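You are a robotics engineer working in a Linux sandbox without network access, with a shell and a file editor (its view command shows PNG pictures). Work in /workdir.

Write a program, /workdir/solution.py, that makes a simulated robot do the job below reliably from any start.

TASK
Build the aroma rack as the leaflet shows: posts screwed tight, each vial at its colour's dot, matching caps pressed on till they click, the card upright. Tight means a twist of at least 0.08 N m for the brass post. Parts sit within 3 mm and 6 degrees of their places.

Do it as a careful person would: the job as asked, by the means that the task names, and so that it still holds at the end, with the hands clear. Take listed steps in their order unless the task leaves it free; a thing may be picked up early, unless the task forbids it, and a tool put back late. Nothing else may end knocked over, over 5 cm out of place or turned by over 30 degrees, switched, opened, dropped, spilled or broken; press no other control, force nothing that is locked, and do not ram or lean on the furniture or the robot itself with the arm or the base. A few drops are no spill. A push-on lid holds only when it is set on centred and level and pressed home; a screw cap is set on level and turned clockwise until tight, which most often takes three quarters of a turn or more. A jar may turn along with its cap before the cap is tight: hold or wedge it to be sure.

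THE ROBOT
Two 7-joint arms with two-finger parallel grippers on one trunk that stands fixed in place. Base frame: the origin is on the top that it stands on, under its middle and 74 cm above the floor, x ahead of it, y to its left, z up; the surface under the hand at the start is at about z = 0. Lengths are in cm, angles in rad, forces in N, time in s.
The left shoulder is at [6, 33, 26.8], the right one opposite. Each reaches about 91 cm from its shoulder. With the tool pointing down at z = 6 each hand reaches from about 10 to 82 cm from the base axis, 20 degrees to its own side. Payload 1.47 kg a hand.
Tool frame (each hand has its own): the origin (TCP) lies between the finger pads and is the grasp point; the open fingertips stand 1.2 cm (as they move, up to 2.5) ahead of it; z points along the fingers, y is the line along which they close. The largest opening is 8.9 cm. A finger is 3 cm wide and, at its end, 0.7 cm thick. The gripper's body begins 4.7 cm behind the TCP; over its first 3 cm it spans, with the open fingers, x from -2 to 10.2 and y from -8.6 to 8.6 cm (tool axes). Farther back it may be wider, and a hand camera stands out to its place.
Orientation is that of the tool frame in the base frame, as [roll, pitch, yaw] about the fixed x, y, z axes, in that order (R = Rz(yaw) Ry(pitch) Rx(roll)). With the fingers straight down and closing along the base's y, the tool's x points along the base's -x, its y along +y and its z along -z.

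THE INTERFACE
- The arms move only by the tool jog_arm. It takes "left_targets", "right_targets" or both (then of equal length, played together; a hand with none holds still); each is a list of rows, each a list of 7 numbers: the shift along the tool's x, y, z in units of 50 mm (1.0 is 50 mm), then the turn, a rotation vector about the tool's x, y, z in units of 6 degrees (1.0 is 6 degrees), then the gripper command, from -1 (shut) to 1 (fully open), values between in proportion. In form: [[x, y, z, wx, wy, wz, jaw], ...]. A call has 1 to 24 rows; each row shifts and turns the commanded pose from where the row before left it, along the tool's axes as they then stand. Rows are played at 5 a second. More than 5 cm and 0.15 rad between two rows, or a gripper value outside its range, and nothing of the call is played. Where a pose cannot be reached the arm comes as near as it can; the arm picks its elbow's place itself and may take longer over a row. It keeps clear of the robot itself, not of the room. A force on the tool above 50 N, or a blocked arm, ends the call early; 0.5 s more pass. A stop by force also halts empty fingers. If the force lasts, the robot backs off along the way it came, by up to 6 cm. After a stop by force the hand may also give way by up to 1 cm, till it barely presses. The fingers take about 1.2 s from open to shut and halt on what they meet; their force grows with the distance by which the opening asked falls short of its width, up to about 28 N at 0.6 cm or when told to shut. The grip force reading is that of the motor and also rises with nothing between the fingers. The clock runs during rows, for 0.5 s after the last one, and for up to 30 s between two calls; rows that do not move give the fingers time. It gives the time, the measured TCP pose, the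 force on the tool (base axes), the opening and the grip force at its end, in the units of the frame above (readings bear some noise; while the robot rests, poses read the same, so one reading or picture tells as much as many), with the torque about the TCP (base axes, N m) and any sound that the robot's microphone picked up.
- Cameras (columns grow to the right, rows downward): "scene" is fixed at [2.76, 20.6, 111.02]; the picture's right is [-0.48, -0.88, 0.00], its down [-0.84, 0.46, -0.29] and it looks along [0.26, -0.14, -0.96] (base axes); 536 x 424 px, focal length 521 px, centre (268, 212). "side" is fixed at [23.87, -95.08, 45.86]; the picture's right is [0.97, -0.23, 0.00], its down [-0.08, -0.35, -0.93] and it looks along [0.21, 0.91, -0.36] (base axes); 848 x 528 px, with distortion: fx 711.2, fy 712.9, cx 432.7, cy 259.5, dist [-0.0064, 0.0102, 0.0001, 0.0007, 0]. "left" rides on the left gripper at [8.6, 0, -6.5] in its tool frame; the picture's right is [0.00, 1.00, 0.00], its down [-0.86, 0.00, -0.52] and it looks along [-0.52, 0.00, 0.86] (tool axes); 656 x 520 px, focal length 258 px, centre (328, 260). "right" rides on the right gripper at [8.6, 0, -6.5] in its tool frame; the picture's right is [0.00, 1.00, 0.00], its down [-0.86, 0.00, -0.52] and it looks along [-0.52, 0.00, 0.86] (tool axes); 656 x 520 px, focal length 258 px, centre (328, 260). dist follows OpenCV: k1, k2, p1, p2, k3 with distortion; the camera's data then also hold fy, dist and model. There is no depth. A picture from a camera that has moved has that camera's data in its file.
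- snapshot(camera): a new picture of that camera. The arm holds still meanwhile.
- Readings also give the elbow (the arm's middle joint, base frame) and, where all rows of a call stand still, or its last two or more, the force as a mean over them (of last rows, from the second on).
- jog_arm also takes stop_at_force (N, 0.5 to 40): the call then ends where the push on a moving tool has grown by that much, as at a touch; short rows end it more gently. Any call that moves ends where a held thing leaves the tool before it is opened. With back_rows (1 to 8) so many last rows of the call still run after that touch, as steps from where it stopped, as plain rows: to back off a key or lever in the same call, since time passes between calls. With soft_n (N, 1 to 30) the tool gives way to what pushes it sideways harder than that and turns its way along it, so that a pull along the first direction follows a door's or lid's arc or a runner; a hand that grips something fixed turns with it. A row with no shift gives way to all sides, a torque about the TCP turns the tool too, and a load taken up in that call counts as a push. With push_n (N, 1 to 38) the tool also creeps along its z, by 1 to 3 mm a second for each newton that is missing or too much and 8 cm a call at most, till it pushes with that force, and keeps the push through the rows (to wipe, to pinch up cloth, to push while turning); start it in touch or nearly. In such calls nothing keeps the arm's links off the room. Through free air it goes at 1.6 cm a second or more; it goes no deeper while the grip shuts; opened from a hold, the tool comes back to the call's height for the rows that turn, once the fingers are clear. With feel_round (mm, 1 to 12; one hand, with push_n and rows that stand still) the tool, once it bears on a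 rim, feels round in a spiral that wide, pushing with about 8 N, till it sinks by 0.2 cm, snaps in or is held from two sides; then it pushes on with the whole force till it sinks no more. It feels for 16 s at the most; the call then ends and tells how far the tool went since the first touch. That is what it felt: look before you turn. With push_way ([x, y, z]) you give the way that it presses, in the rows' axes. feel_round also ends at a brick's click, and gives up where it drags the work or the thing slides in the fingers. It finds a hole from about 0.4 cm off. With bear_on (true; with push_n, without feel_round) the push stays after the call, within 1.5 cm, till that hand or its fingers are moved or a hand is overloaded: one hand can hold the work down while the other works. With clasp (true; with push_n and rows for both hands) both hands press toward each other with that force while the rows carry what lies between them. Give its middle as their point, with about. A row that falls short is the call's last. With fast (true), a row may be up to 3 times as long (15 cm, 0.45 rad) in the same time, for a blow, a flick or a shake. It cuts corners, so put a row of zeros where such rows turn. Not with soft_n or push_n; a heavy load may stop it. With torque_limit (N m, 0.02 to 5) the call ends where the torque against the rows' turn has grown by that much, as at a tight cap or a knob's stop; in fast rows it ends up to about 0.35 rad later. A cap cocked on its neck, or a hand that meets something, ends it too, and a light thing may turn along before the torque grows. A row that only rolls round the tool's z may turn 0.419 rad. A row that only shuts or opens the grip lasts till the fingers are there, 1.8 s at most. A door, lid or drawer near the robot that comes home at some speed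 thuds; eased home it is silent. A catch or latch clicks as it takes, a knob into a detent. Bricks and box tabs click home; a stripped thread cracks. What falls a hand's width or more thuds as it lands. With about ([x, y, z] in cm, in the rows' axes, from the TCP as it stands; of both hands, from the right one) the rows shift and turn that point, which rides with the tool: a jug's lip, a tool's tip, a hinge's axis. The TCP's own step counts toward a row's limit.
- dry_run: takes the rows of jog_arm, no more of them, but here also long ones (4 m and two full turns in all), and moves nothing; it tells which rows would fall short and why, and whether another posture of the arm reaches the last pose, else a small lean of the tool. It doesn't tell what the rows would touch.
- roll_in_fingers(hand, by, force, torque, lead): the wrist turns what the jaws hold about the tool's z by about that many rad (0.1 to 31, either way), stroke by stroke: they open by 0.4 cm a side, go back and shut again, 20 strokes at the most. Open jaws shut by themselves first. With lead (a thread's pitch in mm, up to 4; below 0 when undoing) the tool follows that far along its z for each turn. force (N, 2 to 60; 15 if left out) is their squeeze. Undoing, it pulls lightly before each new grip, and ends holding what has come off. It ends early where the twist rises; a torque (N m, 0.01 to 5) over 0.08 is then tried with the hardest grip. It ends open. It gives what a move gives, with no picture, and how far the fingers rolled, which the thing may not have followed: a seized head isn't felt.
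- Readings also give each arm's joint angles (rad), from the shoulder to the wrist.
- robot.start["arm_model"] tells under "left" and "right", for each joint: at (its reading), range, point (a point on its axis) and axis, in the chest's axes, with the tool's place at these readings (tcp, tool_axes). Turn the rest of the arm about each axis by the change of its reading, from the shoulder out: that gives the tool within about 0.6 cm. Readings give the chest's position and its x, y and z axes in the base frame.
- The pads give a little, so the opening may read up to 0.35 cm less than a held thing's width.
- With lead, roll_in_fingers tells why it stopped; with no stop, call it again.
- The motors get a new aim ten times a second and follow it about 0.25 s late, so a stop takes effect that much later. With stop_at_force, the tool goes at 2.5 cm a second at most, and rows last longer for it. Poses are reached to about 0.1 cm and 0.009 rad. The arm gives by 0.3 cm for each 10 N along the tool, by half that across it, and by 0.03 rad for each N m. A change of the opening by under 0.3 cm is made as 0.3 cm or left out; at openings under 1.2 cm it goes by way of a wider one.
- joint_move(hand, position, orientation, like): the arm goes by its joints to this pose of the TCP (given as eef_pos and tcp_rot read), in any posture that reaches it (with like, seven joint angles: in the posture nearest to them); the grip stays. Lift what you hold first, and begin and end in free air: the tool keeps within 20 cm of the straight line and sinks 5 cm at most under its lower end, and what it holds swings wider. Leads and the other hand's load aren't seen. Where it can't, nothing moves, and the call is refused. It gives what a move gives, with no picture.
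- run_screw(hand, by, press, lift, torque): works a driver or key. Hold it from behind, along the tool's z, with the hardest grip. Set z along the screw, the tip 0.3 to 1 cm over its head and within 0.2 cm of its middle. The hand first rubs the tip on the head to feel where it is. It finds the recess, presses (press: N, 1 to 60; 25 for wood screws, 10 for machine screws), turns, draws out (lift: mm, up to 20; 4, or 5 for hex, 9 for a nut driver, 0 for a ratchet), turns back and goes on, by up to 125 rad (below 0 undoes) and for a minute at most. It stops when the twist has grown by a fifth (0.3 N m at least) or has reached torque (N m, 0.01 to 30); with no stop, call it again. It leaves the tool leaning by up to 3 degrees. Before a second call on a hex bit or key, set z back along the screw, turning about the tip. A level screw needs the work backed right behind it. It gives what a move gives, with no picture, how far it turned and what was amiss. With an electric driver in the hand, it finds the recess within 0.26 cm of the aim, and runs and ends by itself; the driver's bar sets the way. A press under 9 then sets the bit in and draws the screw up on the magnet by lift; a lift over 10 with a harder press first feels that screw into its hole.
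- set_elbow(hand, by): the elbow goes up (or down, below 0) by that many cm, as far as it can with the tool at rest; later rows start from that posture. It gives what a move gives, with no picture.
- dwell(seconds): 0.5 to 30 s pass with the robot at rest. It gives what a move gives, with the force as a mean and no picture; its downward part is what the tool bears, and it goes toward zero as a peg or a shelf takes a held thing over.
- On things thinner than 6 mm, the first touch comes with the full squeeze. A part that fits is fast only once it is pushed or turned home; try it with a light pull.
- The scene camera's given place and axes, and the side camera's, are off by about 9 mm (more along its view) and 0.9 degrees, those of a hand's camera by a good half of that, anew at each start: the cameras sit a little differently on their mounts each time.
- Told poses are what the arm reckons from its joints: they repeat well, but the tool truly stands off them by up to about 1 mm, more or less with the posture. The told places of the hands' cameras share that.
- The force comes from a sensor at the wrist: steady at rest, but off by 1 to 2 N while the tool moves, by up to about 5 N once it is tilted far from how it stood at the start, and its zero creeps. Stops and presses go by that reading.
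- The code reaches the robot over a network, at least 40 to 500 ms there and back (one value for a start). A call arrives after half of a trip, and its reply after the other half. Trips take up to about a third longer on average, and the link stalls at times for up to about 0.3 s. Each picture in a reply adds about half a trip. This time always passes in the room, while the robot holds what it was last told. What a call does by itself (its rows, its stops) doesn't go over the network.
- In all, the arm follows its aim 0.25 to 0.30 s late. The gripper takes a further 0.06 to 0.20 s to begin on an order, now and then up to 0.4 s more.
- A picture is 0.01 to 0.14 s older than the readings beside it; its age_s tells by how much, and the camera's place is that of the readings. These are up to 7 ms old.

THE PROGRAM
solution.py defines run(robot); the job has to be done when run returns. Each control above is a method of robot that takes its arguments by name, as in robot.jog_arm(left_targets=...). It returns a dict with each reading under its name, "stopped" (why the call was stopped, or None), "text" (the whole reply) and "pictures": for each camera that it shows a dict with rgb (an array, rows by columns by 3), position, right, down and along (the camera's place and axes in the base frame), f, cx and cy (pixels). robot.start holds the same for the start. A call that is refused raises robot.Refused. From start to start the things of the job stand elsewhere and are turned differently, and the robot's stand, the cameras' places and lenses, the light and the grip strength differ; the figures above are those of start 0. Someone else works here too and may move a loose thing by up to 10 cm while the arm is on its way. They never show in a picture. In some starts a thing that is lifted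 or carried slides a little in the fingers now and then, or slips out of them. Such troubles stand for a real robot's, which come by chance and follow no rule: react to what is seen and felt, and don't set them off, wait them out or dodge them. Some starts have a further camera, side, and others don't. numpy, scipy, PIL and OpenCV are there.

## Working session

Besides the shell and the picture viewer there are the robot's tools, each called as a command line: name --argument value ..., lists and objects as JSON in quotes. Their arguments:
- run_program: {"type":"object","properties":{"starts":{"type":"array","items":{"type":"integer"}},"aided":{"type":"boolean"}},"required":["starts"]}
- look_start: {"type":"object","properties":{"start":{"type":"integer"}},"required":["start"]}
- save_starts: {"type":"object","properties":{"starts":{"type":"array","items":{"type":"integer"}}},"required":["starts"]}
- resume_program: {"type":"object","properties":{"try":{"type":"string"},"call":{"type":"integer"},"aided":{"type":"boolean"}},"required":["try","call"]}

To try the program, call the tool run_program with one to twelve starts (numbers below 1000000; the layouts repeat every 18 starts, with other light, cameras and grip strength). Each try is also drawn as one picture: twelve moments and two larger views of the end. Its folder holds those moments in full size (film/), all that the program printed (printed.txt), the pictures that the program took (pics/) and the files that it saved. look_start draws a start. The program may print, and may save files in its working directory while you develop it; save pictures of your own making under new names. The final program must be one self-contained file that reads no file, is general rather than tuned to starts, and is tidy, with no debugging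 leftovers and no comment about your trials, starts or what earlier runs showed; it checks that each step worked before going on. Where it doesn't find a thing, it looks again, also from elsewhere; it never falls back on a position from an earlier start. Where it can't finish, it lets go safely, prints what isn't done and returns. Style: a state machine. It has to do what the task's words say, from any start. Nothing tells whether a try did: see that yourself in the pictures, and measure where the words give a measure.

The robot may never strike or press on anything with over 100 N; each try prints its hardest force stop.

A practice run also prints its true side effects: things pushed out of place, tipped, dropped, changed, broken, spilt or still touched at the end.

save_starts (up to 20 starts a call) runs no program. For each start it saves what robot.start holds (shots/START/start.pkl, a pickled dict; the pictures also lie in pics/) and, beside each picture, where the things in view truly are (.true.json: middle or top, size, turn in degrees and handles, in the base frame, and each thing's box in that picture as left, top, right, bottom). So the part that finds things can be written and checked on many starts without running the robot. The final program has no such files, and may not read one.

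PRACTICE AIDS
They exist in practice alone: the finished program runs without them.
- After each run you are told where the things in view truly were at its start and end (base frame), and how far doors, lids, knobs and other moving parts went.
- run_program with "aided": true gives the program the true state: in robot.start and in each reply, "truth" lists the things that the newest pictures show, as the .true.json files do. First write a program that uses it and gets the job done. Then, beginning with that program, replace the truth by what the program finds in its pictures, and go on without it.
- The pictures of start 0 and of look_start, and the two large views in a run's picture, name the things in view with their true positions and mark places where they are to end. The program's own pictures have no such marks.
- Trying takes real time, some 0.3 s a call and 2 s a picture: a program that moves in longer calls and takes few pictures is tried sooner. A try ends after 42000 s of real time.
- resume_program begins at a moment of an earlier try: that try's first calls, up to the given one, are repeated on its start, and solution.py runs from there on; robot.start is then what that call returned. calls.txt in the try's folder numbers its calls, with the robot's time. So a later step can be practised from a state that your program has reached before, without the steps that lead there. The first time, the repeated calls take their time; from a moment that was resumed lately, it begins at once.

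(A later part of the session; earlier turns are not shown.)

```bash
cd /workdir && cat src/j_hands.py src/h_eyes.py
```

```text
# ---------------------------------------------------------------------------------------------
# Taking and setting down
# ---------------------------------------------------------------------------------------------

TOUCH = 5.0
# Fingers that shut from wider than this swing forward so far that they would ram the ground if they missed.
WIDE_GRIP = 5.0
# How far a held part may have moved: as the fingers shut, while they hold it, and once it has slid.
# The axes are those of the finger pads, with z downward.
SHUT_DOUBT = np.array([0.03, 0.03, 0.003, 0.003, 0.003, 0.003])
HELD_DOUBT = np.array([0.003, 0.003, 0.05, 0.001, 0.003, 0.001])
SLID_DOUBT = np.array([0.02, 0.003, 0.15, 0.001, 0.02, 0.001])
SLIDES = [(slide, 0) for slide in (0.35, 0.8, 1.3, 1.9)]
SWINGS = [(0.2, swing * DEG) for swing in symmetric(2, 5, 9, 14, 20)]
# How each part may slide down and swing between the pads; a cap may also creep up, and the card is gauged by touch.
MISHAPS = {"base": SLIDES + SWINGS, "rail": SLIDES + SWINGS, "post": SLIDES, "vial": SLIDES,
           "cap": SLIDES + [(-0.5, 0)]}
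# The offsets, along and across the pads, at which a part that has caught on a rim is lowered again; a card that
# is held by its edges only has to find the line of its slot.
FEELERS = [np.zeros(3)] + [radius * level((first + angle) * DEG) for radius, first in
                           ((0.1, 0), (0.2, 0), (0.2, 45), (0.3, 0)) for angle in (0, 180, 90, 270)]
EDGE_FEELERS = [0.065 * step * EX for step in symmetric(*range(8))]
HOLDER_DEPTHS = {"post": RING_HEIGHT, "vial": CUP_HEIGHT, "card": CARD_STAND[2]}


class Hands:
    """Takes a part, carries it and sets it down, looking and feeling at each step."""

    def __init__(self, body, eyes):
        self.body, self.eyes, self.world = body, eyes, eyes.world
        self.grips = GripPlanner(body.planner)
        self.part = self.carry = self.hand = self.origin = self.width = self.score = None

    @property
    def is_holding(self):
        return self.hand is not None and self.body.load[self.hand] is not None

    @property
    def is_by_edges(self):
        return self.part.kind == "card" and self.carry.grip.width == CARD[0]

    def matched(self, frame, like):
        """The part's pose, turned about its own symmetry to be nearest to the other pose."""
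        if self.part.kind in PAINTED:
            return pose(frame[:3, 3], align(like[:3, 2], frame[:3, 2]) @ like[:3, :3])
        return min(frame @ symmetries(self.part.kind), key=lambda option: gap(option, like)[1])

    def tool_for(self, frame):
        return frame @ inverse(self.body.load[self.hand][1])

    def held_pose(self):
        return self.body.tool(self.hand) @ self.body.load[self.hand][1]

    def height_over(self, frame):
        return self.held_pose()[2, 3] - frame[2, 3]

    def approach(self, part, carry):
        """Brings the open fingers down around the part, having looked again where it is."""
        body, eyes, hand, grip, way = self.body, self.eyes, carry.hand, carry.grip, carry.pick
        self.part, self.carry, self.hand = part, carry, hand
        cramped = body.planner.arm_gap(hand, way.posture[None], OPEN)[0] < 0
        body.reach(hand, shifted(way.tool, way.rise * EZ), way.posture, grip.opening if cramped else OPEN)
        views = [eyes.snap(hand)]
        eyes.review(views, [part])
        if not eyes.confirm(part, views, SURE / 2 if part.kind in PAINTED else SURE):
            raise Lost(part, "is not at its place")
        tool = self.matched(part.pose, way.frame) @ grip.tool
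        if self.grips.squeeze(part, tool[None], grip, 0.04)[0] == np.inf:
            raise Trouble(f"the {part.name} needs another grip")
        body.jaw[hand] = grip.opening
        body.go(hand, shifted(tool, way.rise * EZ), speed=6, settle=5)
        body.retreat[hand] = body.aim[hand]
        if not body.move(hand, tool, stop_at_force=TOUCH):
            note("touched", body.tool(hand)[:3, 3] - tool[:3, 3], sound(body))
            if not body.reading["stopped"] or gap(body.tool(hand), tool)[0] > 0.25:
                raise Lost(part, "could not be reached")
            body.go(hand, shifted(body.aim[hand], 0.08 * EZ))
        close = [eyes.snap(hand)]
        if eyes.in_view(part, close) > 0.25:
            if eyes.refit(part, close)[0] < SURE / 3 or not eyes.confirm(part, views + close, SURE / 2):
                raise Lost(part, "has left its place")
        self.origin = self.matched(part.pose, way.frame)
        aside = (self.origin @ grip.tool - body.tool(hand))[:3, 3] * (1, 1, 0)
        if length(aside) > 0.05:
            body.go(hand, shifted(body.aim[hand], aside), stop_at_force=TOUCH)
        if self.is_by_edges:
            room = np.min(body.planner.hand_gaps(body.aim[hand][None], grip.width, [part]))
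            body.move(hand, shifted(body.aim[hand], -np.clip(room, 0.15, 0.7) * EZ), speed=1, stop_at_force=TOUCH)
        body.heard = []

    def lift(self):
        """Shuts the fingers on the part and raises it clear of the things around."""
        body, part, hand, grip = self.body, self.part, self.hand, self.carry.grip
        self.width = body.set_jaw(hand, grip.width - 1.1 if grip.width > WIDE_GRIP else 0.0)
        note("grip", self.width, body.reading[hand + "_grip_force"], body.force(hand))
        if not -min(0.45, grip.width / 2) < self.width - grip.width < 0.25:
            raise Lost(part, "is not between the fingers")
        body.load[hand], self.score = (part, inverse(body.tool(hand)) @ self.origin), 0.0
        self.check_load(SHUT_DOUBT)
        body.go(hand, shifted(body.aim[hand], 2.5 * EZ), speed=4, settle=0)
        body.back_off(hand)
        self.check_load()

    def feel_load(self):
        if self.body.opening(self.hand) < self.width - min(0.4, self.width / 2):
            self.part.last, self.part.pose = middle_of(self.part, self.held_pose()), None
            self.body.load[self.hand] = None
            raise Lost(self.part, "has slipped out of the fingers")

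    def check_load(self, doubt=HELD_DOUBT):
        """Makes sure that the part is still held, and finds how it sits in the fingers; gives the view."""
        self.feel_load()
        part, in_hand = self.body.load[self.hand]
        view, hiders = self.eyes.snap(self.hand), self.world.things([part])
        across = view.tool[:3, 1]
        along = unit(np.cross(EZ, across))
        pinch = pose(apply(view.tool, 1.5 * EZ), np.column_stack([along, across, np.cross(along, across)]))

        def fitted(slide, swing, leeway):
            start = pinch @ pose(slide * EZ, turn(swing * EY)) @ inverse(pinch) @ view.tool @ in_hand
            frame = fit(OUTLINES[part.kind], start, [view], leeway, NEAR, pinch, hiders)
            return merit(part, frame, [view], hiders), frame

        score, frame = fitted(0, 0, doubt)
        if score < min(0.55, self.score - 0.1) and part.kind in MISHAPS:
            best = max((fitted(*mishap, SLID_DOUBT) for mishap in MISHAPS[part.kind]), key=lambda option: option[0])
            score, frame = best if best[0] > score + 0.18 else (score, frame)
        found = inverse(view.tool) @ frame
        note("in hand", score, found[:3, 3] - in_hand[:3, 3],
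             turn_vector(found[:3, :3] @ in_hand[:3, :3].T) / DEG, self.body.opening(self.hand), part=part, frame=frame)
        self.body.load[self.hand], part.pose, self.score = (part, found), frame, score
        return view

    def bring(self, way):
        """Carries the part to the top of the way down and gives a view from there."""
        body, hand = self.body, self.hand
        body.reach(hand, shifted(way.tool, way.rise * EZ), way.posture)
        body.rest()
        body.retreat[hand] = body.aim[hand]
        return self.check_load()

    def lower(self, frame, entry, home):
        """Lowers the part from over a rim that is entry above the pose until it bears less than home above it."""
        body, hand = self.body, self.hand
        across = unit(body.tool(hand)[:3, 1] * (1, 1, 0))
        feelers = EDGE_FEELERS if self.is_by_edges else FEELERS
        for x, y, _ in feelers if entry else feelers[:1]:
            goal = shifted(self.tool_for(frame), x * np.cross(EZ, across) + y * across)
            for height, speed in ((entry + 0.5, 3), (-0.9, 1.5)):
                unhindered = body.move(hand, shifted(goal, height * EZ), speed=speed, stop_at_force=TOUCH)
                self.feel_load()
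            if unhindered:
                raise Trouble(f"the {self.part.name} finds nothing to rest on")
            note("lowered", (round(float(x), 2), round(float(y), 2)), body.tool(hand)[:3, 3] - goal[:3, 3], body.force(hand), sound(body))
            if self.height_over(frame) > home:
                self.check_load()
            if self.height_over(frame) < home:
                return
            body.go(hand, shifted(body.aim[hand], max(0.3, entry + 0.6 - self.height_over(frame)) * EZ), speed=3)
        raise Trouble(f"the {self.part.name} does not go down to its place")

    def gauge(self, frame):
        """Feels how far down the part hangs by setting it on flat ground, where it has the given pose."""
        body, hand = self.body, self.hand
        above = shifted(self.tool_for(frame), self.height_over(frame) * EZ)
        if body.move(hand, above, shifted(self.tool_for(frame), -1.0 * EZ), stop_at_force=TOUCH):
            self.feel_load()
            raise Trouble(f"the {self.part.name} does not touch down")
        note("gauged", self.height_over(frame), sound(body))
        body.load[hand] = self.part, inverse(body.tool(hand)) @ shifted(self.held_pose(), -self.height_over(frame) * EZ)

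    def release(self, frame):
        self.body.set_jaw(self.hand, self.carry.grip.opening)
        self.body.load[self.hand] = None
        self.body.take_aim(self.hand)
        self.world.place(self.part, frame)

    def set_down(self, way, frame, entry=0.0):
        """Carries the held part to a free place, lowers it until it bears and lets go."""
        hand, part = self.hand, self.part
        self.eyes.review([self.bring(way)], [part])
        self.lower(frame, entry, 0.8)
        self.release(frame)
        self.body.back_off(hand)
        if not self.eyes.confirm(part, [self.eyes.snap(hand)]):
            raise Lost(part, "did not stay where it was set")

    def put_back(self):
        """Sets the held part down where it was taken from."""
        self.feel_load()
        entry = 0.0 if is_lying(self.origin) else HOLDER_DEPTHS.get(self.part.kind, 0.0)
        self.set_down(self.carry.pick, self.origin, entry)

    def put_aside(self):
        """Lowers the held part where the hand is until it bears on something, and lets go."""
        body, hand = self.body, self.hand
        if body.retreat[hand] is None:
            body.retreat[hand] = body.aim[hand]
        body.move(hand, shifted(body.aim[hand], -self.held_pose()[2, 3] * EZ), stop_at_force=TOUCH)
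        self.release(self.held_pose())
        self.part.doubted = True

    def poise(self, part, stroke, aside=0.0):
        """Brings the shut fingertips over the start of a stroke and looks whether the part is still there."""
        body, hand, way = self.body, stroke.hand, stroke.pick
        self.part, self.carry, self.hand = part, stroke, hand
        body.reach(hand, shifted(way.tool, way.rise * EZ + aside), way.posture, 0.0)
        if not self.eyes.confirm(part, [self.eyes.snap(hand)], SURE / 2) or gap(part.pose, way.frame)[0] > 0.6:
            raise Lost(part, "is not at its place")
        body.retreat[hand] = body.aim[hand]

    def roll(self, part, stroke):
        """Lays the shut fingertips lightly on a round part and draws them back, so that it rolls along."""
        body, hand, start = self.body, stroke.hand, stroke.pick.tool
        way, inward = unit((stroke.place.frame - stroke.pick.frame)[:3, 3]), start[:3, 2]
        self.poise(part, stroke, STEP_BACK * way)
        part.doubted = True
        body.go(hand, shifted(start, -0.6 * inward), stop_at_force=TOUCH)
        if body.move(hand, shifted(start, 0.4 * inward), speed=0.4, stop_at_force=TOUCH / 2):
            raise Lost(part, "is not under the fingertips")
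        note("laid on", (body.tool(hand) - start)[:3, 3] @ inward, body.force(hand), sound(body))
        pressed = shifted(body.aim[hand], 0.3 * inward)
        end = shifted(pressed, (stroke.place.tool - start)[:3, 3])
        body.move(hand, pressed, pressed, end, shifted(end, 2.0 * (way + EZ)), speed=5)
        part.pose = stroke.place.frame
        body.back_off(hand)

    def slide(self, part, stroke):
        """Slides the part along with the shut fingertips; it has to be looked at afresh afterward.

        The card's edge is so low that the fingertips first have to feel where the ground is.
        """
        body, hand, way = self.body, stroke.hand, stroke.pick
        self.poise(part, stroke)
        if not body.move(hand, way.tool, stop_at_force=TOUCH) and gap(body.tool(hand), way.tool)[0] > 0.25:
            raise Lost(part, "could not be reached")
        if part.kind == "card" and body.planner.hand_gaps(way.tool[None], 0.0)[0][0] < 0.35:
            body.move(hand, shifted(body.aim[hand], -0.7 * EZ), speed=1, stop_at_force=TOUCH / 2)
            note("ground", (body.tool(hand) - way.tool)[:3, 3], body.force(hand), sound(body))
            body.go(hand, shifted(body.aim[hand], 0.1 * EZ), speed=1)
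        shift = (stroke.place.tool - way.tool)[:3, 3]
        body.move(hand, shifted(body.aim[hand], shift), speed=2, stop_at_force=TOUCH)
        share = (body.tool(hand) - way.tool)[:3, 3] @ shift / (shift @ shift)
        note("pushed", share, (body.tool(hand) - way.tool)[:3, 3], body.force(hand), sound(body))
        part.pose, part.doubted = between(way.frame, stroke.place.frame, share), True
        body.go(hand, shifted(body.aim[hand], -0.5 * unit(shift)), speed=4)
        body.back_off(hand)

    def withdraw(self):
        """Opens an empty hand that is down among the things and lifts it clear."""
        if self.hand is not None and self.body.retreat[self.hand] is not None:
            self.body.set_jaw(self.hand, self.carry.grip.opening)
            self.body.back_off(self.hand)


# ---------------------------------------------------------------------------------------------
# Looking
# ---------------------------------------------------------------------------------------------

CAMERA, SIGHT = np.array([8.6, 0, -6.5]), unit([-0.27, 0, 0.96])
# Where the right hand looks over its half of the table (x, y, yaw in degrees); the left mirrors it.
SURVEY = ((32, -36, 0), (28, -46, 90), (26, -18, -90), (24, -8, 0), (42, -12, 0), (30, -10, 100))
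# Places on the right that the survey shows badly or not at all; those on the left mirror them.
NOOKS = ((2, -20), (4, -46), (-6, -32), (14, -52), (12, -24), (12, 0), (34, -52), (54, -20), (54, 0))
# From which sides each camera looks at the base to be calibrated (yaw, pitch, roll in degrees).
CALIBRATION = ((-100, 22, 0), (-100, -22, 0), (0, 0, 25), (0, 0, -25), (100, 22, 0), (100, -22, 0))
# From which merit on a part counts as seen, and as seen beyond doubt.
SURE, CLEAR = 0.4, 0.8
SHIFTS = symmetric(*np.arange(0.55, 10.5, 0.55))


def camera_pose(picture):
    axes = np.array([picture["right"], picture["down"], picture["along"]], float).T
    return pose(picture["position"], Rotation.from_matrix(axes).as_matrix())


def aimed_at(point, rotation, distance):
    return pose(point - rotation @ (CAMERA + distance * SIGHT), rotation)


class Eyes:
    """Takes pictures with the hand cameras and keeps the world's poses true to them."""

    def __init__(self, body):
        self.body, self.planner, self.world = body, body.planner, body.planner.world
        self.mounts = {hand: np.eye(4) for hand in HANDS}
        self.tool_from_camera = {hand: inverse(camera_pose(body.reading["pictures"][hand])) @ body.tool(hand)
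                                 for hand in HANDS}

    def snap(self, hand):
        picture = self.body.robot.snapshot(camera=hand)["pictures"][hand]
        told = camera_pose(picture)
        return View(picture, told, hand, told @ self.tool_from_camera[hand], self.body.opening(hand), self.mounts)

    def visit(self, hands, tools, costs):
        """Takes a picture from the cheapest of the tool poses that a hand gets to; gives [view] or []."""
        body, tools, options = self.body, np.array(tools), []
        apart = [np.linalg.norm(tools[:, :3, 3] - place, axis=1) - 3 for place in body.barred]
        free = np.flatnonzero(np.min([*self.planner.hand_gaps(tools, OPEN), *apart], 0) > 1.9)
        free = free[np.argsort(np.asarray(costs)[free], kind="stable")[:40]]
        for hand in hands if len(free) else ():
            postures, strain = self.planner.postures(hand, tools[free, None], OPEN)
            effort = 0.1 * np.abs(postures - body.posture(hand)).max(1) + 0.4 * body.is_parked(hand)
            options += [(cost, hand, tools[index], posture) for cost, index, posture
                        in zip(strain + effort + np.asarray(costs)[free], free, postures) if cost < np.inf]
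        for _, hand, tool, posture in sorted(options, key=lambda option: option[0])[:2]:
            try:
                body.reach(hand, tool, posture, OPEN)
            except NoWay as trouble:
                note("visit", trouble)
                continue
            return [self.snap(hand)]
        note("no view", hands, tools[0, :3, 3])
        return []

    def survey(self, hand, lean=-15):
        side, views = 1 if hand == "right" else -1, []
        for x, y, yaw in SURVEY:
            tools = [pose((x, (y + inward) * side, 24), tool_down(yaw * side * DEG, lean * DEG))
                     for inward in (0, 4, 8, 12)]
            views += self.visit([hand], tools, 0.1 * np.arange(4))
        return views

    def calibrate(self, views):
        """Finds how the cameras sit on the hands by looking at the base from many sides."""
        world, close = self.world, []
        target = apply(world.base.pose, (ROW_X, 0, BASE[2]))
        for hand in sorted(HANDS, key=self.body.is_parked):
            bearing = heading(target - self.planner.arms[hand].foot)
            for yaw, pitch, roll in CALIBRATION:
                tools = [aimed_at(target, tool_down(bearing + (yaw + swing) * DEG, pitch * share * DEG,
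                                                    roll * share * DEG), distance)
                         for distance, share, swing in itertools.product((18, 22), (1, 0.6), (0, 20, -20))]
                close += self.visit([hand], tools, 0.1 * np.arange(len(tools)))
        frame, doubt = world.base.pose, doubt_of(1, 0.6, 0.06, 0.05)
        for _ in range(3):
            frame = fit(OUTLINES["base"], frame, views + close, doubt, WIDE, calibrate=MOUNT_DOUBT)
        score = merit(world.base, frame, close or views, [])
        note("calibrated", score, len(close), *[np.r_[m[:3, 3], turn_vector(m[:3, :3]) / DEG] for m in self.mounts.values()],
             part=world.base, frame=frame)
        if score < 0.6:
            self.mounts.update({hand: np.eye(4) for hand in HANDS})
            raise Trouble("the cameras could not be calibrated")
        world.set_base(frame)
        self.confirm(world.base, close or views)

    def look_at(self, point, earlier=(), without=(), axis=None, distances=(15, 19, 24)):
        """A close, unhindered view of the point, from another side than the earlier views and across the axis."""
        tools = np.array([aimed_at(point, tool_down(yaw * DEG, pitch * DEG), distance) for distance in distances
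                          for yaw in range(0, 360, 30) for pitch in (-30, -15, 0, 15)])
        eyes = (tools @ (*CAMERA, 1))[:, :3]
        sights = unit(eyes - point)
        costs = 0.04 * np.linalg.norm(eyes - point, axis=1) + 2 * np.maximum(0, 0.85 - sights[:, 2])
        for view in earlier:
            costs += 3 * np.maximum(0, 0.7 - np.linalg.norm(sights - unit(view.frame[:3, 3] - point), axis=1))
        if axis is not None:
            costs += 2 * np.abs(sights @ axis)
        around = point + np.vstack([np.zeros(3), 1.5 * np.eye(3)[:2], -1.5 * np.eye(3)[:2]])
        solids = [solid for solid in self.world.things(without) + self.world.frame + self.world.room()
                  if solid.distance(point) < 25]
        costs += [0.6 * np.any([solid.hides(around, eye) for solid in solids] or [[False]], 0).sum() for eye in eyes]
        return self.visit(HANDS, tools, costs)

    def study(self, part):
        """Looks closely at a part from two sides and fits it afresh; tells whether it is there."""
        views, fallen, axis = [], is_fallen(part), part.pose[:3, 2]
        if part.kind == "cap":
            axis = unit(np.cross(EZ, axis))
        for _ in range(2):
            views += self.look_at(middle_of(part), views, [part], axis if fallen else None)
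        if fallen and views:
            part.pose = best_fallen(part, [part.pose], views, self.world, self.world.things([part]))
        self.review(views, [part])
        return bool(views) and (self.confirm(part, views) or self.detect([part], views, middle_of(part)))

    def appearance(self, part):
        """The part's outline and what may hide it; base and rail count as one once they are joined."""
        world = self.world
        if part is world.base and world.rail.seat is not None:
            return OUTLINES["rack"], world.things([world.base, world.rail])
        if part is world.card and world.slot_near(part.pose) is None:
            return OUTLINES["dotted card"], world.things([part])
        return OUTLINES[part.kind], world.things([part])

    def fitted(self, part, frame, views):
        """Fits a resting part from the given pose: how well that holds, and the pose found."""
        outline, hiders = self.appearance(part)
        if part.kind == "card" and self.world.slot_near(frame) is not None:
            return fit_card_in_slot(self.world.slot_near(frame), views, hiders)
        if part.kind not in PAINTED:
            loose = tilt(frame) > 0.7 * DEG
            doubt = doubt_of(0.3, 0.05 if loose else 0.005, 0.01 if loose else 0.0005, 0.03)
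            frame = fit(outline, frame, views, doubt, hiders=hiders)
            if part is self.world.card:
                frame = laid_flat(frame, self.world)
        elif is_fallen(part):
            frame = fit_lying(outline, frame, middle_of(part, frame), views, NEAR, hiders, 0.02, 0.01)
        else:
            frame = fit(outline, frame, views, doubt_of(0.4, 0.005, 0.003, 1e-3), hiders=hiders)
        return merit(part, frame, views, hiders, outline), frame

    def refit(self, part, views):
        """Fits a resting part again from where it was: how well that holds, and its pose.

        Base and rail still fit fairly well after a shift along their length, so such shifts are tried too.
        """
        score, frame = self.fitted(part, part.pose, views)
        if part.kind in ("base", "rail") and SURE / 3 < score < CLEAR:
            other = max((self.fitted(part, frame @ pose(shift * EX), views) for shift in SHIFTS),
                        key=lambda found: found[0])
            if other[0] > max(SURE, score + 0.06):
                return other
        return score, frame

    def confirm(self, part, views, least=SURE):
        """Moves a resting part to where the views show it; tells whether it is about where it was."""
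        score, frame = self.refit(part, views)
        note("confirm", part.name, score, frame[:3, 3] - part.pose[:3, 3], part=part, frame=frame)
        moved = length(middle_of(part, frame) - middle_of(part))
        if score > least:
            self.world.place(part, frame)
        return score > least and moved < 1.5

    def in_view(self, part, views):
        """How much of the part's outline the views should show."""
        (outline, hiders), farthest = self.appearance(part), 28 + 0.5 * SHAPES[part.kind][0].half[0]
        return max([len(outline.seen(part.pose, view, hiders)[0]) / len(outline.points) for view in views
                    if length(view.frame[:3, 3] - middle_of(part)) < farthest], default=0)

    def review(self, views, without):
        """Brings the board and the loose parts up to date that the views show well; notes those that are gone."""
        world = self.world
        if views:
            world.board = fit(OUTLINES["board"], world.board, views, doubt_of(0.03, 1e-3, 1e-4, 3e-4), CLOSE,
                              hiders=world.things())
        for part in world.parts:
            if part not in without and part.pose is not None and part.seat is None and self.in_view(part, views) > 0.45:
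                score, frame = self.refit(part, views)
                if score > SURE:
                    world.place(part, frame)
                elif score < SURE / 2:
                    note("doubt", part.name, score, part=part, frame=part.pose)
                    part.doubted = True

    def detect(self, parts, views, around=None, fallen=True):
        """Searches the views for parts of one kind, all over or around a point; tells whether all were found."""
        world, kind = self.world, parts[0].kind
        top = TopView() if around is None else patch_around(around, 16 + SHAPES[kind][0].half[0])
        for part in parts:
            if part.pose is not None:
                part.last = middle_of(part)
            world.place(part, None)
        if kind not in PAINTED:
            finder = {"base": find_base, "rail": find_rail, "card": find_card}[kind]
            world.place(parts[0], finder(views, world, top))
        else:
            frames = find_standing(parts, views, world, top)
            found = allot(parts, frames, views, world)
            for group in [parts] if kind == "post" else [[part] for part in parts]:
                if fallen and (kind == "post" or found.get(group[0], (0,))[0] < 0.55):
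                    frames += find_fallen(group, views, world, top)
            for part, (score, frame) in (allot(parts, frames, views, world) if fallen else found).items():
                note("detect", part.name, score, frame[:3, 3], part=part, frame=frame) if score < 0.55 or len(parts) == 1 else None
                world.place(part, frame if score > SURE else None)
                part.doubted = score < 0.55
        return all(part.pose is not None for part in parts)

    def seek(self, part):
        """Looks for a part: where it was last, then all over the table, then in every nook."""
        last, views = part.last if part.pose is None else middle_of(part), []
        if last is not None:
            last = np.array([*last[:2], 1.5])
            for distances in ((26, 30), (26, 30), (23, 28, 33)):
                views += self.look_at(last, views, [part], distances=distances)
                if len(views) > 1 and self.detect([part], views, last):
                    return
            for hand in sorted(HANDS, key=self.body.is_parked):
                views = self.survey(hand, -5)
                if views and self.detect([part], views):
                    return
        side = 1 if part.kind in ("cap", "card") else -1
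        for x, y in [(x, y * mirror) for mirror in (side, -side) for x, y in NOOKS]:
            point = np.array([x, y, 1.0])
            views = self.look_at(point, distances=(22, 28, 34))
            views += self.look_at(point, views, distances=(22, 28, 34))
            if views and self.detect([part], views, point):
                return
        raise Hopeless(f"the {part.name} is nowhere to be seen")
```

```bash
cd /workdir && cat src/f_see.py; cat dev/note.py dev/tail.py dev/ds.py dev/ed.py dev/t527d.py
```

```text
# ---------------------------------------------------------------------------------------------
# Pictures, and fitting the parts' outlines to their edges
# ---------------------------------------------------------------------------------------------

CHANNEL_WEIGHTS = np.array([1.0, 1.5, 1.5], np.float32)
CLEAR_EDGE = 2.0
# Each colour's hue in degrees, and the chroma from which it stands out from wood and board.
HUES = {"red": (23, 9), "yellow": (93, 24), "green": (150, 3), "purple": (-50, 6)}
# How far, in cm, one round after the other of a fit looks for edges.
CLOSE = (0.15, 0.1, 0.06, 0.05, 0.05)
NEAR = (0.4, 0.3, 0.2) + CLOSE
WIDE = (1.2, 1.0, 0.8, 0.6, 0.5) + NEAR


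def finger_solids(opening):
    """What the gripper hides of its own camera's picture, in the tool frame."""
    tip, pad = reach_of_tips(opening), opening / 2
    solids = [box((8.0, 30, 6), z=-10.5)]
    for side in (-1, 1):
        solids += [box((3.3, 0.95, 2.0), 0, side * (pad + 0.35), tip - 1.85),
                   box((3.5, 1.6, 4.0), 0, side * (pad + 0.65), tip - 5.3),
                   box((4.2, 6.5, 5.0), 0, side * (pad + 2.6), tip - 8.9)]
    return solids


class View:
    """A hand camera's picture; mounts holds what is known of how each camera sits off its place."""

    def __init__(self, picture, told, hand, tool, opening, mounts):
        self.told, self.hand, self.tool, self.mounts = told, hand, tool, mounts
        self.focus = float(picture["f"])
        self.centre = np.array([picture["cx"], picture["cy"]], float) - 0.5
        rgb = cv2.GaussianBlur(np.asarray(picture["rgb"])[:, :, :3].astype(np.float32) / 255, (0, 0), 0.7)
        self.lab = cv2.cvtColor(rgb, cv2.COLOR_RGB2Lab) * CHANNEL_WEIGHTS
        self.warmth = np.log((rgb[..., 0] + rgb[..., 1] + 0.06) / (2 * rgb[..., 2] + 0.06)).astype(np.float16)
        self.size, self.known = np.array(rgb.shape[1::-1]), {}
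        self.fingers = [solid.moved(tool) for solid in finger_solids(opening)]
        pixels = np.mgrid[:self.size[0]:8, :self.size[1]:8].T
        rays = np.dstack([(pixels - self.centre) / self.focus, np.ones(pixels.shape[:2])])
        clear = self.shows(apply(self.frame, 40 * rays.reshape(-1, 3)), border=-1).reshape(pixels.shape[:2])
        self.clear = cv2.erode(clear.astype(np.float32), None)

    @property
    def frame(self):
        return self.told @ self.mounts[self.hand]

    def likeness(self, colour):
        """How much each pixel looks like the colour, from 0 to 1."""
        if colour not in self.known:
            self.known[colour] = (255 * np.clip(np.min(self.colour_tests(colour), 0), 0, 1) + 0.5).astype(np.uint8)
        return self.known[colour] * np.float32(1 / 255)

    def colour_tests(self, colour):
        """Images that all reach 1 where a pixel has the colour; a dot's is judged against what is around it."""
        light, a, b = cv2.split(self.lab / CHANNEL_WEIGHTS)
        warmth = self.warmth.astype(np.float32)
        if colour == "warm":
            return [warmth + 0.3]
        if colour == "brass":
            usual = np.median(warmth[::8, ::8][(self.clear > 0) & (b[::8, ::8] > np.percentile(b[::8, ::8], 30))])
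            return [(warmth - usual - 0.12) / 0.3, (b - 1.3 * np.abs(a)) / 5]
        if colour == "speckled":
            return [np.sqrt(np.abs(cv2.cornerMinEigenVal(light, 7))) / 2 - 0.25]
        if colour == "black":
            return [(7 - b) / 4, (b + 14) / 4, (8 - np.abs(a)) / 4, (62 - light) / 15]
        hue, least = HUES[colour.split()[0]]
        cos, sin = math.cos(hue * DEG), math.sin(hue * DEG)
        if colour.endswith("dot"):
            a, b = (channel - cv2.blur(channel, (25, 25)) for channel in (a, b))
            return [(a * cos + b * sin - np.abs(b * cos - a * sin) - 3) / 6]
        return [(a * cos + b * sin - 1.5 * np.abs(b * cos - a * sin) - least) / 10]

    def project(self, points):
        local = apply(inverse(self.frame), points)
        return self.centre + self.focus * local[..., :2] / np.maximum(local[..., 2:], 0.1)

    def shows(self, points, solids=(), border=4):
        pixels, eye = self.project(points), self.frame[:3, 3]
        shown = ((pixels > border) & (pixels < self.size - 1 - border)).all(-1)
        for solid in near_sight((*solids, *self.fingers), points[shown], eye) if shown.any() else ():
            shown[shown] = ~solid.hides(points[shown], eye)
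        return shown

    @staticmethod
    def read(image, pixels):
        """The image's values at a two-dimensional array of pixels."""
        return cv2.remap(image, pixels.astype(np.float32), None, cv2.INTER_LINEAR, borderMode=cv2.BORDER_REPLICATE)

    def edges(self, points, tangents, reach):
        """Looks across each stretch of outline: its normal, and the offset and strength of the edge."""
        pixels = self.project(points)
        along = unit(self.project(points + 0.01 * tangents) - pixels)
        across = along[:, ::-1] * (1, -1)
        steps = np.arange(-math.ceil(reach) - 2, math.ceil(reach) + 2.1, 0.5)
        line = pixels[:, None] + steps[:, None] * across[:, None]
        profile = sum(self.read(self.lab, line + shift * along[:, None]) for shift in (-1.2, 0, 1.2)) / 3
        slope = np.linalg.norm(profile[:, 4:] - profile[:, :-4], axis=-1) / 2
        before, middle, after = slope[:, :-2], slope[:, 1:-1], slope[:, 2:]
        offsets = steps[3:-3] + 0.25 * (after - before) / np.maximum(2 * middle - before - after, 1e-6)
        strength = middle ** 2 / (middle ** 2 + CLEAR_EDGE ** 2) * np.sqrt(middle / (slope.max(1)[:, None] + 1e-6))
        strength *= (middle >= before) & (middle > after)
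        best = np.argmax(strength * np.exp(-(steps[3:-3] / reach) ** 2), 1)
        rows = np.arange(len(points))
        return across, np.clip(offsets[rows, best], -reach - 1, reach + 1), strength[rows, best]


class Outline:
    """The edges of a shape, as points with tangents; those of round sides depend on the eye."""

    def __init__(self, solids, spacing):
        self.solids, self.spacing = solids, spacing
        self.points, self.tangents, self.sides = np.zeros((0, 3)), np.zeros((0, 3)), []

    def add(self, points, tangents):
        self.points = np.vstack([self.points, points])
        self.tangents = np.vstack([self.tangents, np.broadcast_to(tangents, np.shape(points))])
        return self

    def spread(self, start, end):
        count = max(1, round(length(end - start) / self.spacing))
        return start + (np.arange(count)[:, None] + 0.5) / count * (end - start)

    def line(self, start, end):
        start, end = np.array(start, float), np.array(end, float)
        return self.add(self.spread(start, end), unit(end - start))

    def rectangle(self, size, x, y, z):
        corners = np.array([(-1, -1, 0), (1, -1, 0), (1, 1, 0), (-1, 1, 0)]) * (size[0] / 2, size[1] / 2, 0)
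        for start, end in zip(corners, np.roll(corners, 1, 0)):
            self.line(start + (x, y, z), end + (x, y, z))
        return self

    def uprights(self, size):
        for x, y in itertools.product((-size[0] / 2, size[0] / 2), (-size[1] / 2, size[1] / 2)):
            self.line((x, y, 0), (x, y, size[2]))
        return self.rectangle(size, 0, 0, 0)

    def circles(self, radius, xs, y, z):
        count = max(10, round(2 * math.pi * radius / min(self.spacing, 0.45)))
        outward = np.array([level(angle) for angle in np.arange(count) * 2 * math.pi / count])
        for x in xs:
            self.add(radius * outward + (x, y, z), np.cross(EZ, outward))
        return self

    def drum(self, radius, low, high, ends=(0, 1)):
        self.sides.append((radius, self.spread(low * EZ, high * EZ)))
        for end in ends:
            self.circles(radius, [0], 0, (low, high)[end])
        return self

    def joined(self, other, shift):
        """This outline together with another, which is shifted."""
        both = Outline(self.solids + [solid.moved(pose(shift)) for solid in other.solids], self.spacing)
        return both.add(self.points, self.tangents).add(other.points + shift, other.tangents)

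    def seen(self, frame, view, hiders=()):
        """The points and tangents, in the base frame, that the view shows of the shape."""
        points, tangents = [self.points], [self.tangents]
        eye = apply(inverse(frame), view.frame[:3, 3])
        for radius, axis in self.sides:
            if length(eye[:2]) > 1.5 * radius:
                for side in (-1, 1):
                    points.append(axis + radius * level(heading(eye) + side * math.acos(radius / length(eye[:2]))))
                    tangents.append(np.tile(EZ, (len(axis), 1)))
        points, tangents = apply(frame, np.vstack(points)), np.vstack(tangents) @ frame[:3, :3].T
        shown = view.shows(points, [*hiders, *(solid.moved(frame) for solid in self.solids)])
        return points[shown], tangents[shown]


def board_outline():
    outline = Outline([], 1.0).rectangle(BOARD, 0, 0, BOARD_TOP)
    for x, y in BOARD_RINGS:
        outline.circles(RING_RADIUS, [x], y, BOARD_TOP + RING_HEIGHT)
    return outline


def dotted_card_outline():
    outline = Outline(SHAPES["card"], 0.3).rectangle(CARD, 0, 0, CARD[2]).uprights(CARD)
    outward = np.array([turn(EY * angle * DEG) @ EX for angle in range(0, 360, 36)])
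    for dot, face in itertools.product(CARD_DOTS, (1, -1)):
        outline.add(dot * (face, face, 1) + CARD_DOT_RADIUS * outward, np.cross(EY, outward))
    return outline


OUTLINES = {
    "board": board_outline(),
    "base": Outline(SHAPES["base"], 0.8).rectangle(BASE, 0, 0, BASE[2])
    .circles(HOLE_RADIUS, ROW_X + HOLES, ROW_Y, BASE[2]).circles(DOT_RIM_RADIUS, ROW_X + HOLES, DOT_Y, DOT_Z)
    .circles(DOT_RADIUS, ROW_X + HOLES, DOT_Y, DOT_Z).rectangle(HOLDER, SLOT_X, ROW_Y, BASE[2] + HOLDER[2]),
    "rail": Outline(SHAPES["rail"], 0.6).rectangle(RAIL, 0, 0, RAIL[2]).circles(HOLE_RADIUS, HOLES, 0, RAIL[2])
    .circles(PIN_HOLE_RADIUS, (-PIN_HOLE_X, PIN_HOLE_X), 0, RAIL[2]),
    "card": Outline(SHAPES["card"], 0.3).rectangle(CARD, 0, 0, CARD[2]).uprights(CARD),
    "dotted card": dotted_card_outline(),
    "post": Outline(SHAPES["post"], 0.2).drum(POST_RADIUS, 0, POST_SHOULDER)
    .drum(PIN_RADIUS, POST_SHOULDER, PIN_TOP, []).circles(0.2, [0], 0, POST_LENGTH),
    "vial": Outline(SHAPES["vial"], 0.2).drum(VIAL_RADIUS, *BAND).drum(STOPPER_RADIUS, *STOPPER),
    "cap": Outline(SHAPES["cap"], 0.2).drum(CAP_RADIUS, 0, CAP_RIM),
    "open cap": Outline(SHAPES["cap"], 0.2).drum(CAP_RADIUS, 0, CAP_RIM).circles(CAP_BORE, [0], 0, 0)}
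OUTLINES["rack"] = OUTLINES["base"].joined(OUTLINES["rail"], (ROW_X, ROW_Y, BASE[2] + POST_SHOULDER))


def fit(outline, frame, views, doubt, reaches=NEAR, pivot=None, hiders=(), calibrate=None):
    """Moves an outline onto the edges in the views; gives its pose.

    doubt says how far the pose may be off along and about the axes of the pivot.  With calibrate,
    the doubt of the cameras' mounts, these are corrected as well.
    """
    pivot = pose(frame[:3, 3]) if pivot is None else pivot
    mounts = views[0].mounts
    hands = sorted({view.hand for view in views}) if calibrate is not None else []
    prior = np.concatenate([doubt] + [calibrate] * len(hands)) ** -2.0
    total = np.concatenate([np.zeros(6)] + [[*mounts[h][:3, 3], *turn_vector(mounts[h][:3, :3])] for h in hands])
    in_pivot = inverse(pivot) @ frame
    for distance in reaches:
        normal, pull = np.diag(prior), -prior * total
        for view in views:
            points, tangents = outline.seen(frame, view, hiders)
            if len(points) < 4:
                continue
            camera = view.frame
            local = apply(inverse(camera), points)
            reach = float(np.clip(distance * view.focus / local[:, 2].mean(), 1.5, 20))
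            across, offsets, strength = view.edges(points, tangents, reach)
            slope = np.column_stack([across, -(across * local[:, :2]).sum(1) / local[:, 2]])
            slope *= view.focus / local[:, 2:]
            turned = slope @ camera[:3, :3].T @ pivot[:3, :3]
            rows = np.zeros((len(points), len(prior)))
            rows[:, :6] = np.hstack([turned, np.cross(apply(inverse(pivot), points) - total[:3], turned)])
            if hands:
                first = 6 + 6 * hands.index(view.hand)
                rows[:, first:first + 6] = -np.hstack([slope, np.cross(local, slope)])
            weights = strength / (1 + (2 * offsets / reach) ** 2) / (0.6 * reach) ** 2
            normal += rows.T @ (weights[:, None] * rows)
            pull += rows.T @ (weights * offsets)
        total = total + np.linalg.solve(normal, pull)
        frame = pivot @ twist(total[:6]) @ in_pivot
        for index, hand in enumerate(hands, 1):
            mounts[hand] = twist(total[6 * index:6 * index + 6])
    return frame


def support(outline, frame, views, hiders=()):
    """How well edges bear out the outline, from 0 to 1, and in how many whole views' worth."""
    found, count = 0.0, 0
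    for view in views:
        points, tangents = outline.seen(frame, view, hiders)
        if len(points) >= 4:
            _, offsets, strength = view.edges(points, tangents, 2.0)
            found += (strength * np.exp(-offsets ** 2 / 2)).sum()
            count += len(points)
    return found / max(count, 1), count / len(outline.points)

import pickle, os, sys
np.set_printoptions(precision=2, suppress=True, linewidth=200)
TRUTH = {}
NAMES = dict(zip(COLOURS, ('cherry', 'lemon', 'mint', 'violet', 'pepper')))
class Spy:
    def __init__(self, robot):
        self._r = robot; self.start = robot.start; self.Refused = robot.Refused; self.n = 0; self.t = 0; self.pics = 0
        TRUTH['spy'] = self
    def __getattr__(self, name):
        f = getattr(self._r, name)
        def g(**k):
            self.n += 1; self.pics += name == 'snapshot'
            try: r = f(**k)
            except self.Refused as e:
                if name == 'joint_move':
                    b = TRUTH['eyes'].body
                    note('REFUSED', k['hand'], 'from', b.posture(k['hand']), 'like', np.array(k['like']), 'at', np.array(k['position']), 'other', b.posture(OTHER[k['hand']]), b.opening(k['hand']))
                raise
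            self.t = r.get('t', self.t)
            if r.get('truth'): TRUTH['now'] = r['truth']
            if name == 'snapshot' and 'eyes' in TRUTH:
                e = TRUTH['eyes']; h = k['camera']; p = dict(r['pictures'][h]); p['rgb'] = cv2.imencode('.png', np.asarray(p['rgb']))[1]
                with open('state.pkl', 'ab') as f_:
                    pickle.dump(dict(n=self.pics, hand=h, pic=p, mounts=dict(e.mounts), tfc=e.tool_from_camera[h], opening=e.body.opening(h), board=e.world.board,
                        poses={q.name: q.pose for q in e.world.parts}, seats={q.name: q.seat for q in e.world.parts}, truth=r.get('truth'), load=e.body.load[h] and (e.body.load[h][0].name, e.body.load[h][1]),
                        q={x: e.body.posture(x) for x in HANDS}), f_)
            return r
        return g
def note(*a, part=None, frame=None):
    extra = ''
    if part is not None and 'now' in TRUTH:
        name = {'vial': NAMES.get(part.colour), 'cap': part.colour}.get(part.kind, part.kind)
        c = middle_of(part, frame)
        ts = [t for t in TRUTH['now'] if name in t['name']]
        if ts:
            t = min(ts, key=lambda t: length(c - t['centre'])); extra = f"| err {c - t['centre']} tilt {t['tilt']} est {tilt(frame)/DEG:.1f}"
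            if a[0] == 'in hand':
                b = TRUTH['eyes'].body; h = [h for h in HANDS if b.load[h]][0]; extra += f" true in hand {apply(inverse(b.tool(h)), t['centre'])}"
    s = TRUTH.get('spy')
    if s is None: return
    with open('log.txt', 'a') as f_:
        print(' '.join(str(y) for y in [f'[{s.n} {s.t:.0f}s p{s.pics}]', *[f'{x:.2f}' if isinstance(x, (float, np.floating)) else x for x in a], extra]).replace('\n', ''), file=f_)

def sound(body):
    known = ('left_', 'right_', 'chest', 't:')
    return ' | '.join(l for l in body.reading['text'].splitlines() if not l.startswith(known) and not l.startswith('stopped in row'))

def run(robot):
    job = Job(Spy(robot)); TRUTH['eyes'] = job.eyes
    job.run(); note('END')
import sys,pickle,time; sys.path.insert(0,'/workdir/dev')
from lib import *
from viz import tile
np.set_printoptions(precision=2,suppress=True,linewidth=220)
ALL=list(range(18))+[108,115]
def load(s):
    d=pickle.load(open(f'/workdir/data/{s}.pkl','rb')); mounts={h:np.eye(4) for h in HANDS}; views=[]
    for l in d['log']:
        p=dict(l['pic']); p['rgb']=cv2.imdecode(p['rgb'],1)
        v=View(p,camera_pose(p),l['cam'],l['tool'],l['opening'],mounts); v.tag=l['tag']; v.raw=p['rgb']; views.append(v)
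    return views,d['truth'],d['start']
def get(truth,name): return [t for t in truth if name in t['name']]
def draw(v,items,scale=2,crop=None,hiders=()):
    im=cv2.resize(np.ascontiguousarray(v.raw[:,:,::-1]),None,fx=scale,fy=scale,interpolation=cv2.INTER_CUBIC)
    allp=[]
    for o,f in items:
        P,T=o.seen(f,v,hiders)
        for u in v.project(P):
            allp.append(u); cv2.circle(im,tuple(np.round(((u+0.5)*scale-0.5)*16).astype(int)),14,(0,255,0),-1,cv2.LINE_AA,4)
    if crop is not None:
        c=(v.project(np.array(crop[0],float))+0.5)*scale
        im=cv2.getRectSubPix(im,(crop[1],crop[1] if len(crop)<3 else crop[2]),tuple(map(float,np.round(c))))
    return im
def vortho(v,frame,xr,yr,res=0.02,grid=1):
    import viz
    return viz.ortho(v.raw,frame[:3,3],frame[:3,0],frame[:3,1],xr,yr,res,grid,pr=v.project)
def loadcal(s):
    views,truth,start=load(s); m,F=pickle.load(open(f'/workdir/data/{s}.cal','rb')); views[0].mounts.update(m)
    w=World(); b=get(truth,'board')[0]; w.board=flat_pose(*b['centre'][:2],0,(b['yaw']+90)*DEG); w.base.pose=F
    return views,truth,w,start
import glob
def states(run):
    d=sorted(glob.glob('/workdir/runs/'+run+'*'))[0]; out={}
    with open(d+'/state.pkl','rb') as f:
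        while True:
            try: s=pickle.load(f)
            except EOFError: break
            out[s['n']]=s
    return out
def view_of(s,mounts=None):
    p=dict(s['pic']); p['rgb']=cv2.imdecode(p['rgb'],1); told=camera_pose(p)
    v=View(p,told,s['hand'],told@s['tfc'],s['opening'],mounts or s['mounts']); v.raw=p['rgb']; return v
def world_at(s):
    w=World(); w.board=s['board']; pl=Planner(pickle.load(open('/workdir/data/3.world','rb'))[1],w)
    for p in w.parts: p.pose=s['poses'][p.name]; p.seat=s['seats'][p.name]
    return w,pl
def eyes_of(w):
    e=Eyes.__new__(Eyes); e.world=w; return e
def tname(p): return {'vial': NAMES.get(p.colour), 'cap': p.colour}.get(p.kind, p.kind)
def terr(p,truth):
    ts=[t for t in truth if tname(p) in t['name']]
    if p.pose is None or not ts: return None
    c=middle_of(p); t=min(ts,key=lambda t:length(c-t['centre'])); return c-t['centre'],tilt(p.pose)/DEG-t['tilt']
def sub(p,a,b,n=1):
    p='/workdir/src/'+p+'.py'; s=open(p).read(); assert a in s,(p,a); open(p,'w').write(s.replace(a,b,n))
def cut(p,a,z,b):
    """replace from a up to (not including) z"""
    p='/workdir/src/'+p+'.py'; s=open(p).read(); i=s.index(a); j=s.index(z,i+1) if z else len(s); open(p,'w').write(s[:i]+b+s[j:])
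from ds import *
import os
from multiprocessing import Pool
O=OUTLINES['board']
def one(d):
    S=states(os.path.basename(d)); ks=sorted(S)
    tb=[t for s in S.values() for t in (s['truth'] or []) if 'board' in t['name']]
    if len(ks)<100 or not tb: return None
    m=S[ks[30]]['mounts']; views=[view_of(S[n],m) for n in ks[:12]]
    old=S[ks[26]]['board']
    if old is None: return None
    t=time.time(); new=find_board(views); t=time.time()-t
    if new is None: return os.path.basename(d),'NONE'
    er=lambda f:np.r_[f[:2,3]-tb[0]['centre'][:2],(heading(f[:3,0])/DEG-tb[0]['yaw']-90+180)%360-180]
    return os.path.basename(d),er(old),round(support(O,old,views)[0],2),er(new),round(support(O,new,views)[0],2),round(t,1)
ds=[d for d in sorted(glob.glob('/workdir/runs/0[3-7]*')) if os.path.exists(d+'/state.pkl')]
with Pool(2) as p:
    for r in p.imap(one,ds):
        if r: print(*r,flush=True)
```

```bash
cd /workdir && cat src/e_body.py && grep -n "CARD\|def slot_near\|def card_slots" -A0 src/a_head.py src/c_world.py && sed -n '/def card_slots/,/^    def [a-z_]*(self[^)]*):$/p;/def slot_near/,/^$/p' src/c_world.py; ls -d runs/0[3-7]*/state.pkl | wc -l; df -h /workdir | tail -1
```

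```text
# ---------------------------------------------------------------------------------------------
# Moving
# ---------------------------------------------------------------------------------------------

ROW_SHIFT, ROW_TURN, ROW_TIME, CALL_ROWS = 5.0, 6 * DEG, 0.2, 24


class Body:
    """The robot's controls in terms of poses, with its readings and what each hand holds."""

    def __init__(self, robot, planner):
        self.robot, self.planner = robot, planner
        self.reading, self.heard, self.barred = robot.start, [], []
        self.aim = {hand: self.tool(hand) for hand in HANDS}
        self.jaw = {hand: OPEN for hand in HANDS}
        self.load = {hand: None for hand in HANDS}
        self.retreat = {hand: None for hand in HANDS}
        self.trail = {hand: [] for hand in HANDS}

    def tool(self, hand):
        rotation = Rotation.from_euler("xyz", self.reading[hand + "_tcp_rot"]).as_matrix()
        return pose(self.reading[hand + "_eef_pos"], rotation)

    def posture(self, hand):
        return np.array(self.reading[hand + "_joint angles"], float)

    def opening(self, hand):
        return self.reading[hand + "_gripper_width"]

    def force(self, hand):
        return np.array(self.reading.get(hand + "_mean force", self.reading[hand + "_contact_force"]), float)

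    def call(self, control, **arguments):
        try:
            self.reading = getattr(self.robot, control)(**arguments)
        except self.robot.Refused as refusal:
            raise NoWay(f"{control} was refused: {refusal}") from None
        self.heard += [line for line in self.reading["text"].splitlines() if line.startswith("heard")]
        return self.reading

    def rest(self, seconds=0.5):
        self.call("dwell", seconds=seconds)

    def take_aim(self, hand):
        """Takes the measured pose for the commanded one; right for a hand that nothing pushes."""
        self.aim[hand] = self.tool(hand)

    def row(self, hand, start, end):
        step = inverse(start) @ end
        jaw = float(np.clip(2 * self.jaw[hand] / OPEN - 1, -1, 1))
        return [*(step[:3, 3] / ROW_SHIFT).tolist(), *(turn_vector(step[:3, :3]) / ROW_TURN).tolist(), jaw]

    def still_rows(self, hand, count):
        return [self.row(hand, np.eye(4), np.eye(4))] * count

    def move(self, hand, *targets, speed=12.0, settle=1, **options):
        """Straight lines through the targets; tells whether they were all played."""
        poses = [self.aim[hand]]
        for target in targets:
            start = poses[-1]
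            distance, angle = gap(start, target)
            count = max(1, math.ceil(distance / (speed * ROW_TIME)), math.ceil(angle / min(0.14, speed / 60)))
            poses += [between(start, target, (step + 1) / count) for step in range(count)]
        rows = [self.row(hand, a, b) for a, b in zip(poses, poses[1:])] + self.still_rows(hand, settle)
        for first in range(0, len(rows), CALL_ROWS):
            reply = self.call("jog_arm", **{hand + "_targets": rows[first:first + CALL_ROWS]}, **options)
            if reply["stopped"] or "out of reach" in reply["text"]:
                self.take_aim(hand)
                return False
        self.aim[hand] = poses[-1]
        return True

    def go(self, hand, *targets, **options):
        """A move through free air, which has to arrive."""
        if not self.move(hand, *targets, **options):
            raise Trouble(f"the {hand} hand was stopped: {self.reading['stopped'] or 'out of reach'}")
        distance, angle = gap(self.tool(hand), self.aim[hand])
        if distance > 0.25 or angle > 0.02:
            self.take_aim(hand)

    def set_jaw(self, hand, opening):
        self.jaw[hand] = opening
        self.call("jog_arm", **{hand + "_targets": self.still_rows(hand, 2)})
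        return self.opening(hand)

    def back_off(self, hand):
        """Rises straight up to where the hand began its way down among the things."""
        top, self.retreat[hand] = self.retreat[hand], None
        if top is not None:
            self.go(hand, shifted(self.aim[hand], max(0.0, top[2, 3] - self.aim[hand][2, 3]) * EZ), speed=8)

    def swing(self, hand, posture, target=None, halvings=2):
        """One joint move; where the robot refuses it, it is tried in two halves."""
        tool = self.planner.arms[hand].tool(posture[None])[0] if target is None else target
        angles = Rotation.from_matrix(tool[:3, :3]).as_euler("xyz")
        try:
            reply = self.call("joint_move", hand=hand, position=tool[:3, 3].tolist(),
                              orientation=angles.tolist(), like=posture.tolist())
        except NoWay:
            if not halvings:
                raise
            self.swing(hand, (self.posture(hand) + posture) / 2, None, halvings - 1)
            return self.swing(hand, posture, target, halvings - 1)
        self.aim[hand] = tool
        if reply["stopped"] or gap(self.tool(hand), tool)[0] > 0.5:
            self.take_aim(hand)
            if "left the tool" in (reply["stopped"] or ""):
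                raise Trouble(f"the {hand} hand has lost its load")
            raise Blocked(f"the {hand} arm was stopped: {reply['stopped']}")

    def travel(self, hand, goal, target=None):
        """Brings the arm into the goal posture by joint moves, each checked from where it starts.

        A blocked arm goes back the way it came, and its goal is barred to later looks.
        """
        planner, route = self.planner, []
        self.back_off(hand)
        state = max(self.opening(hand), 1.0), self.load[hand], self.posture(OTHER[hand])
        for _ in range(12):
            if not route or not planner.is_free(hand, self.posture(hand), route[0], *state):
                route = planner.route(hand, self.posture(hand), goal, self.trail[hand], *state)
            posture = route.pop(0)
            self.trail[hand].append(self.posture(hand))
            try:
                self.swing(hand, posture, None if route else target)
            except Blocked:
                self.barred.append(planner.arms[hand].tool(goal[None])[0, :3, 3])
                self.swing(hand, self.trail[hand].pop())
                raise
            if not route:
                return
        raise NoWay(f"the {hand} arm does not get into its posture")

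    def is_parked(self, hand):
        return self.tool(hand)[2, 3] > 55

    def park(self, hand):
        if not self.is_parked(hand):
            self.travel(hand, PARKED)

    def reach(self, hand, target, posture, opening=None):
        """Parks the other arm and brings the tool to the target in the given posture, with that opening."""
        self.park(OTHER[hand])
        if opening is not None and opening < self.jaw[hand]:
            self.back_off(hand)
            self.set_jaw(hand, opening)
        self.travel(hand, posture, target)
        if opening is not None:
            self.set_jaw(hand, opening)

src/c_world.py:12:BOARD_CARD_STAND = (9.5, -28)
--
src/c_world.py:14:CARD_STAND = np.array([1.5, 6.0, 1.2])
--
src/c_world.py:18:CARD = np.array([7.0, 0.3, 9.0])
--
src/c_world.py:20:CARD_DOTS, CARD_DOT_RADIUS = np.array([(2.13, CARD[1] / 2, 6.6 - 1.1 * row) for row in range(5)]), 0.4
--
src/c_world.py:30:HEIGHTS = {"base": BASE[2], "rail": RAIL[2], "card": CARD[2], "post": POST_LENGTH, "vial": VIAL_LENGTH,
--
src/c_world.py:119:    "card": [box(CARD)],
--
src/c_world.py:196:    def card_slots(self):
--
src/c_world.py:198:        stand = self.board @ flat_pose(*BOARD_CARD_STAND, BOARD_TOP, -math.pi / 2)
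--
src/c_world.py:201:    def slot_near(self, frame):
--
src/c_world.py:235:        solids.append(box(CARD_STAND, *BOARD_CARD_STAND, BOARD_TOP))
    def card_slots(self):
        """The card's poses in its stand on the board and in its slot on the base."""
        stand = self.board @ flat_pose(*BOARD_CARD_STAND, BOARD_TOP, -math.pi / 2)
        return [stand] + ([] if self.base.pose is None else [self.base.pose @ self.free_seats(self.card)[0]])

    def slot_near(self, frame):
    def slot_near(self, frame):
        """The slot in which a card at this pose stands, whichever face it shows; None if there is none."""
        for slot in self.card_slots():
            off = inverse(slot) @ frame
            if length(off[:3, 3]) < 1.0 and min(abs(off[0, 0]), off[2, 2]) > math.cos(10 * DEG):
                return slot
        return None

73
/dev/vda        252G   28G   55G  34% /
```

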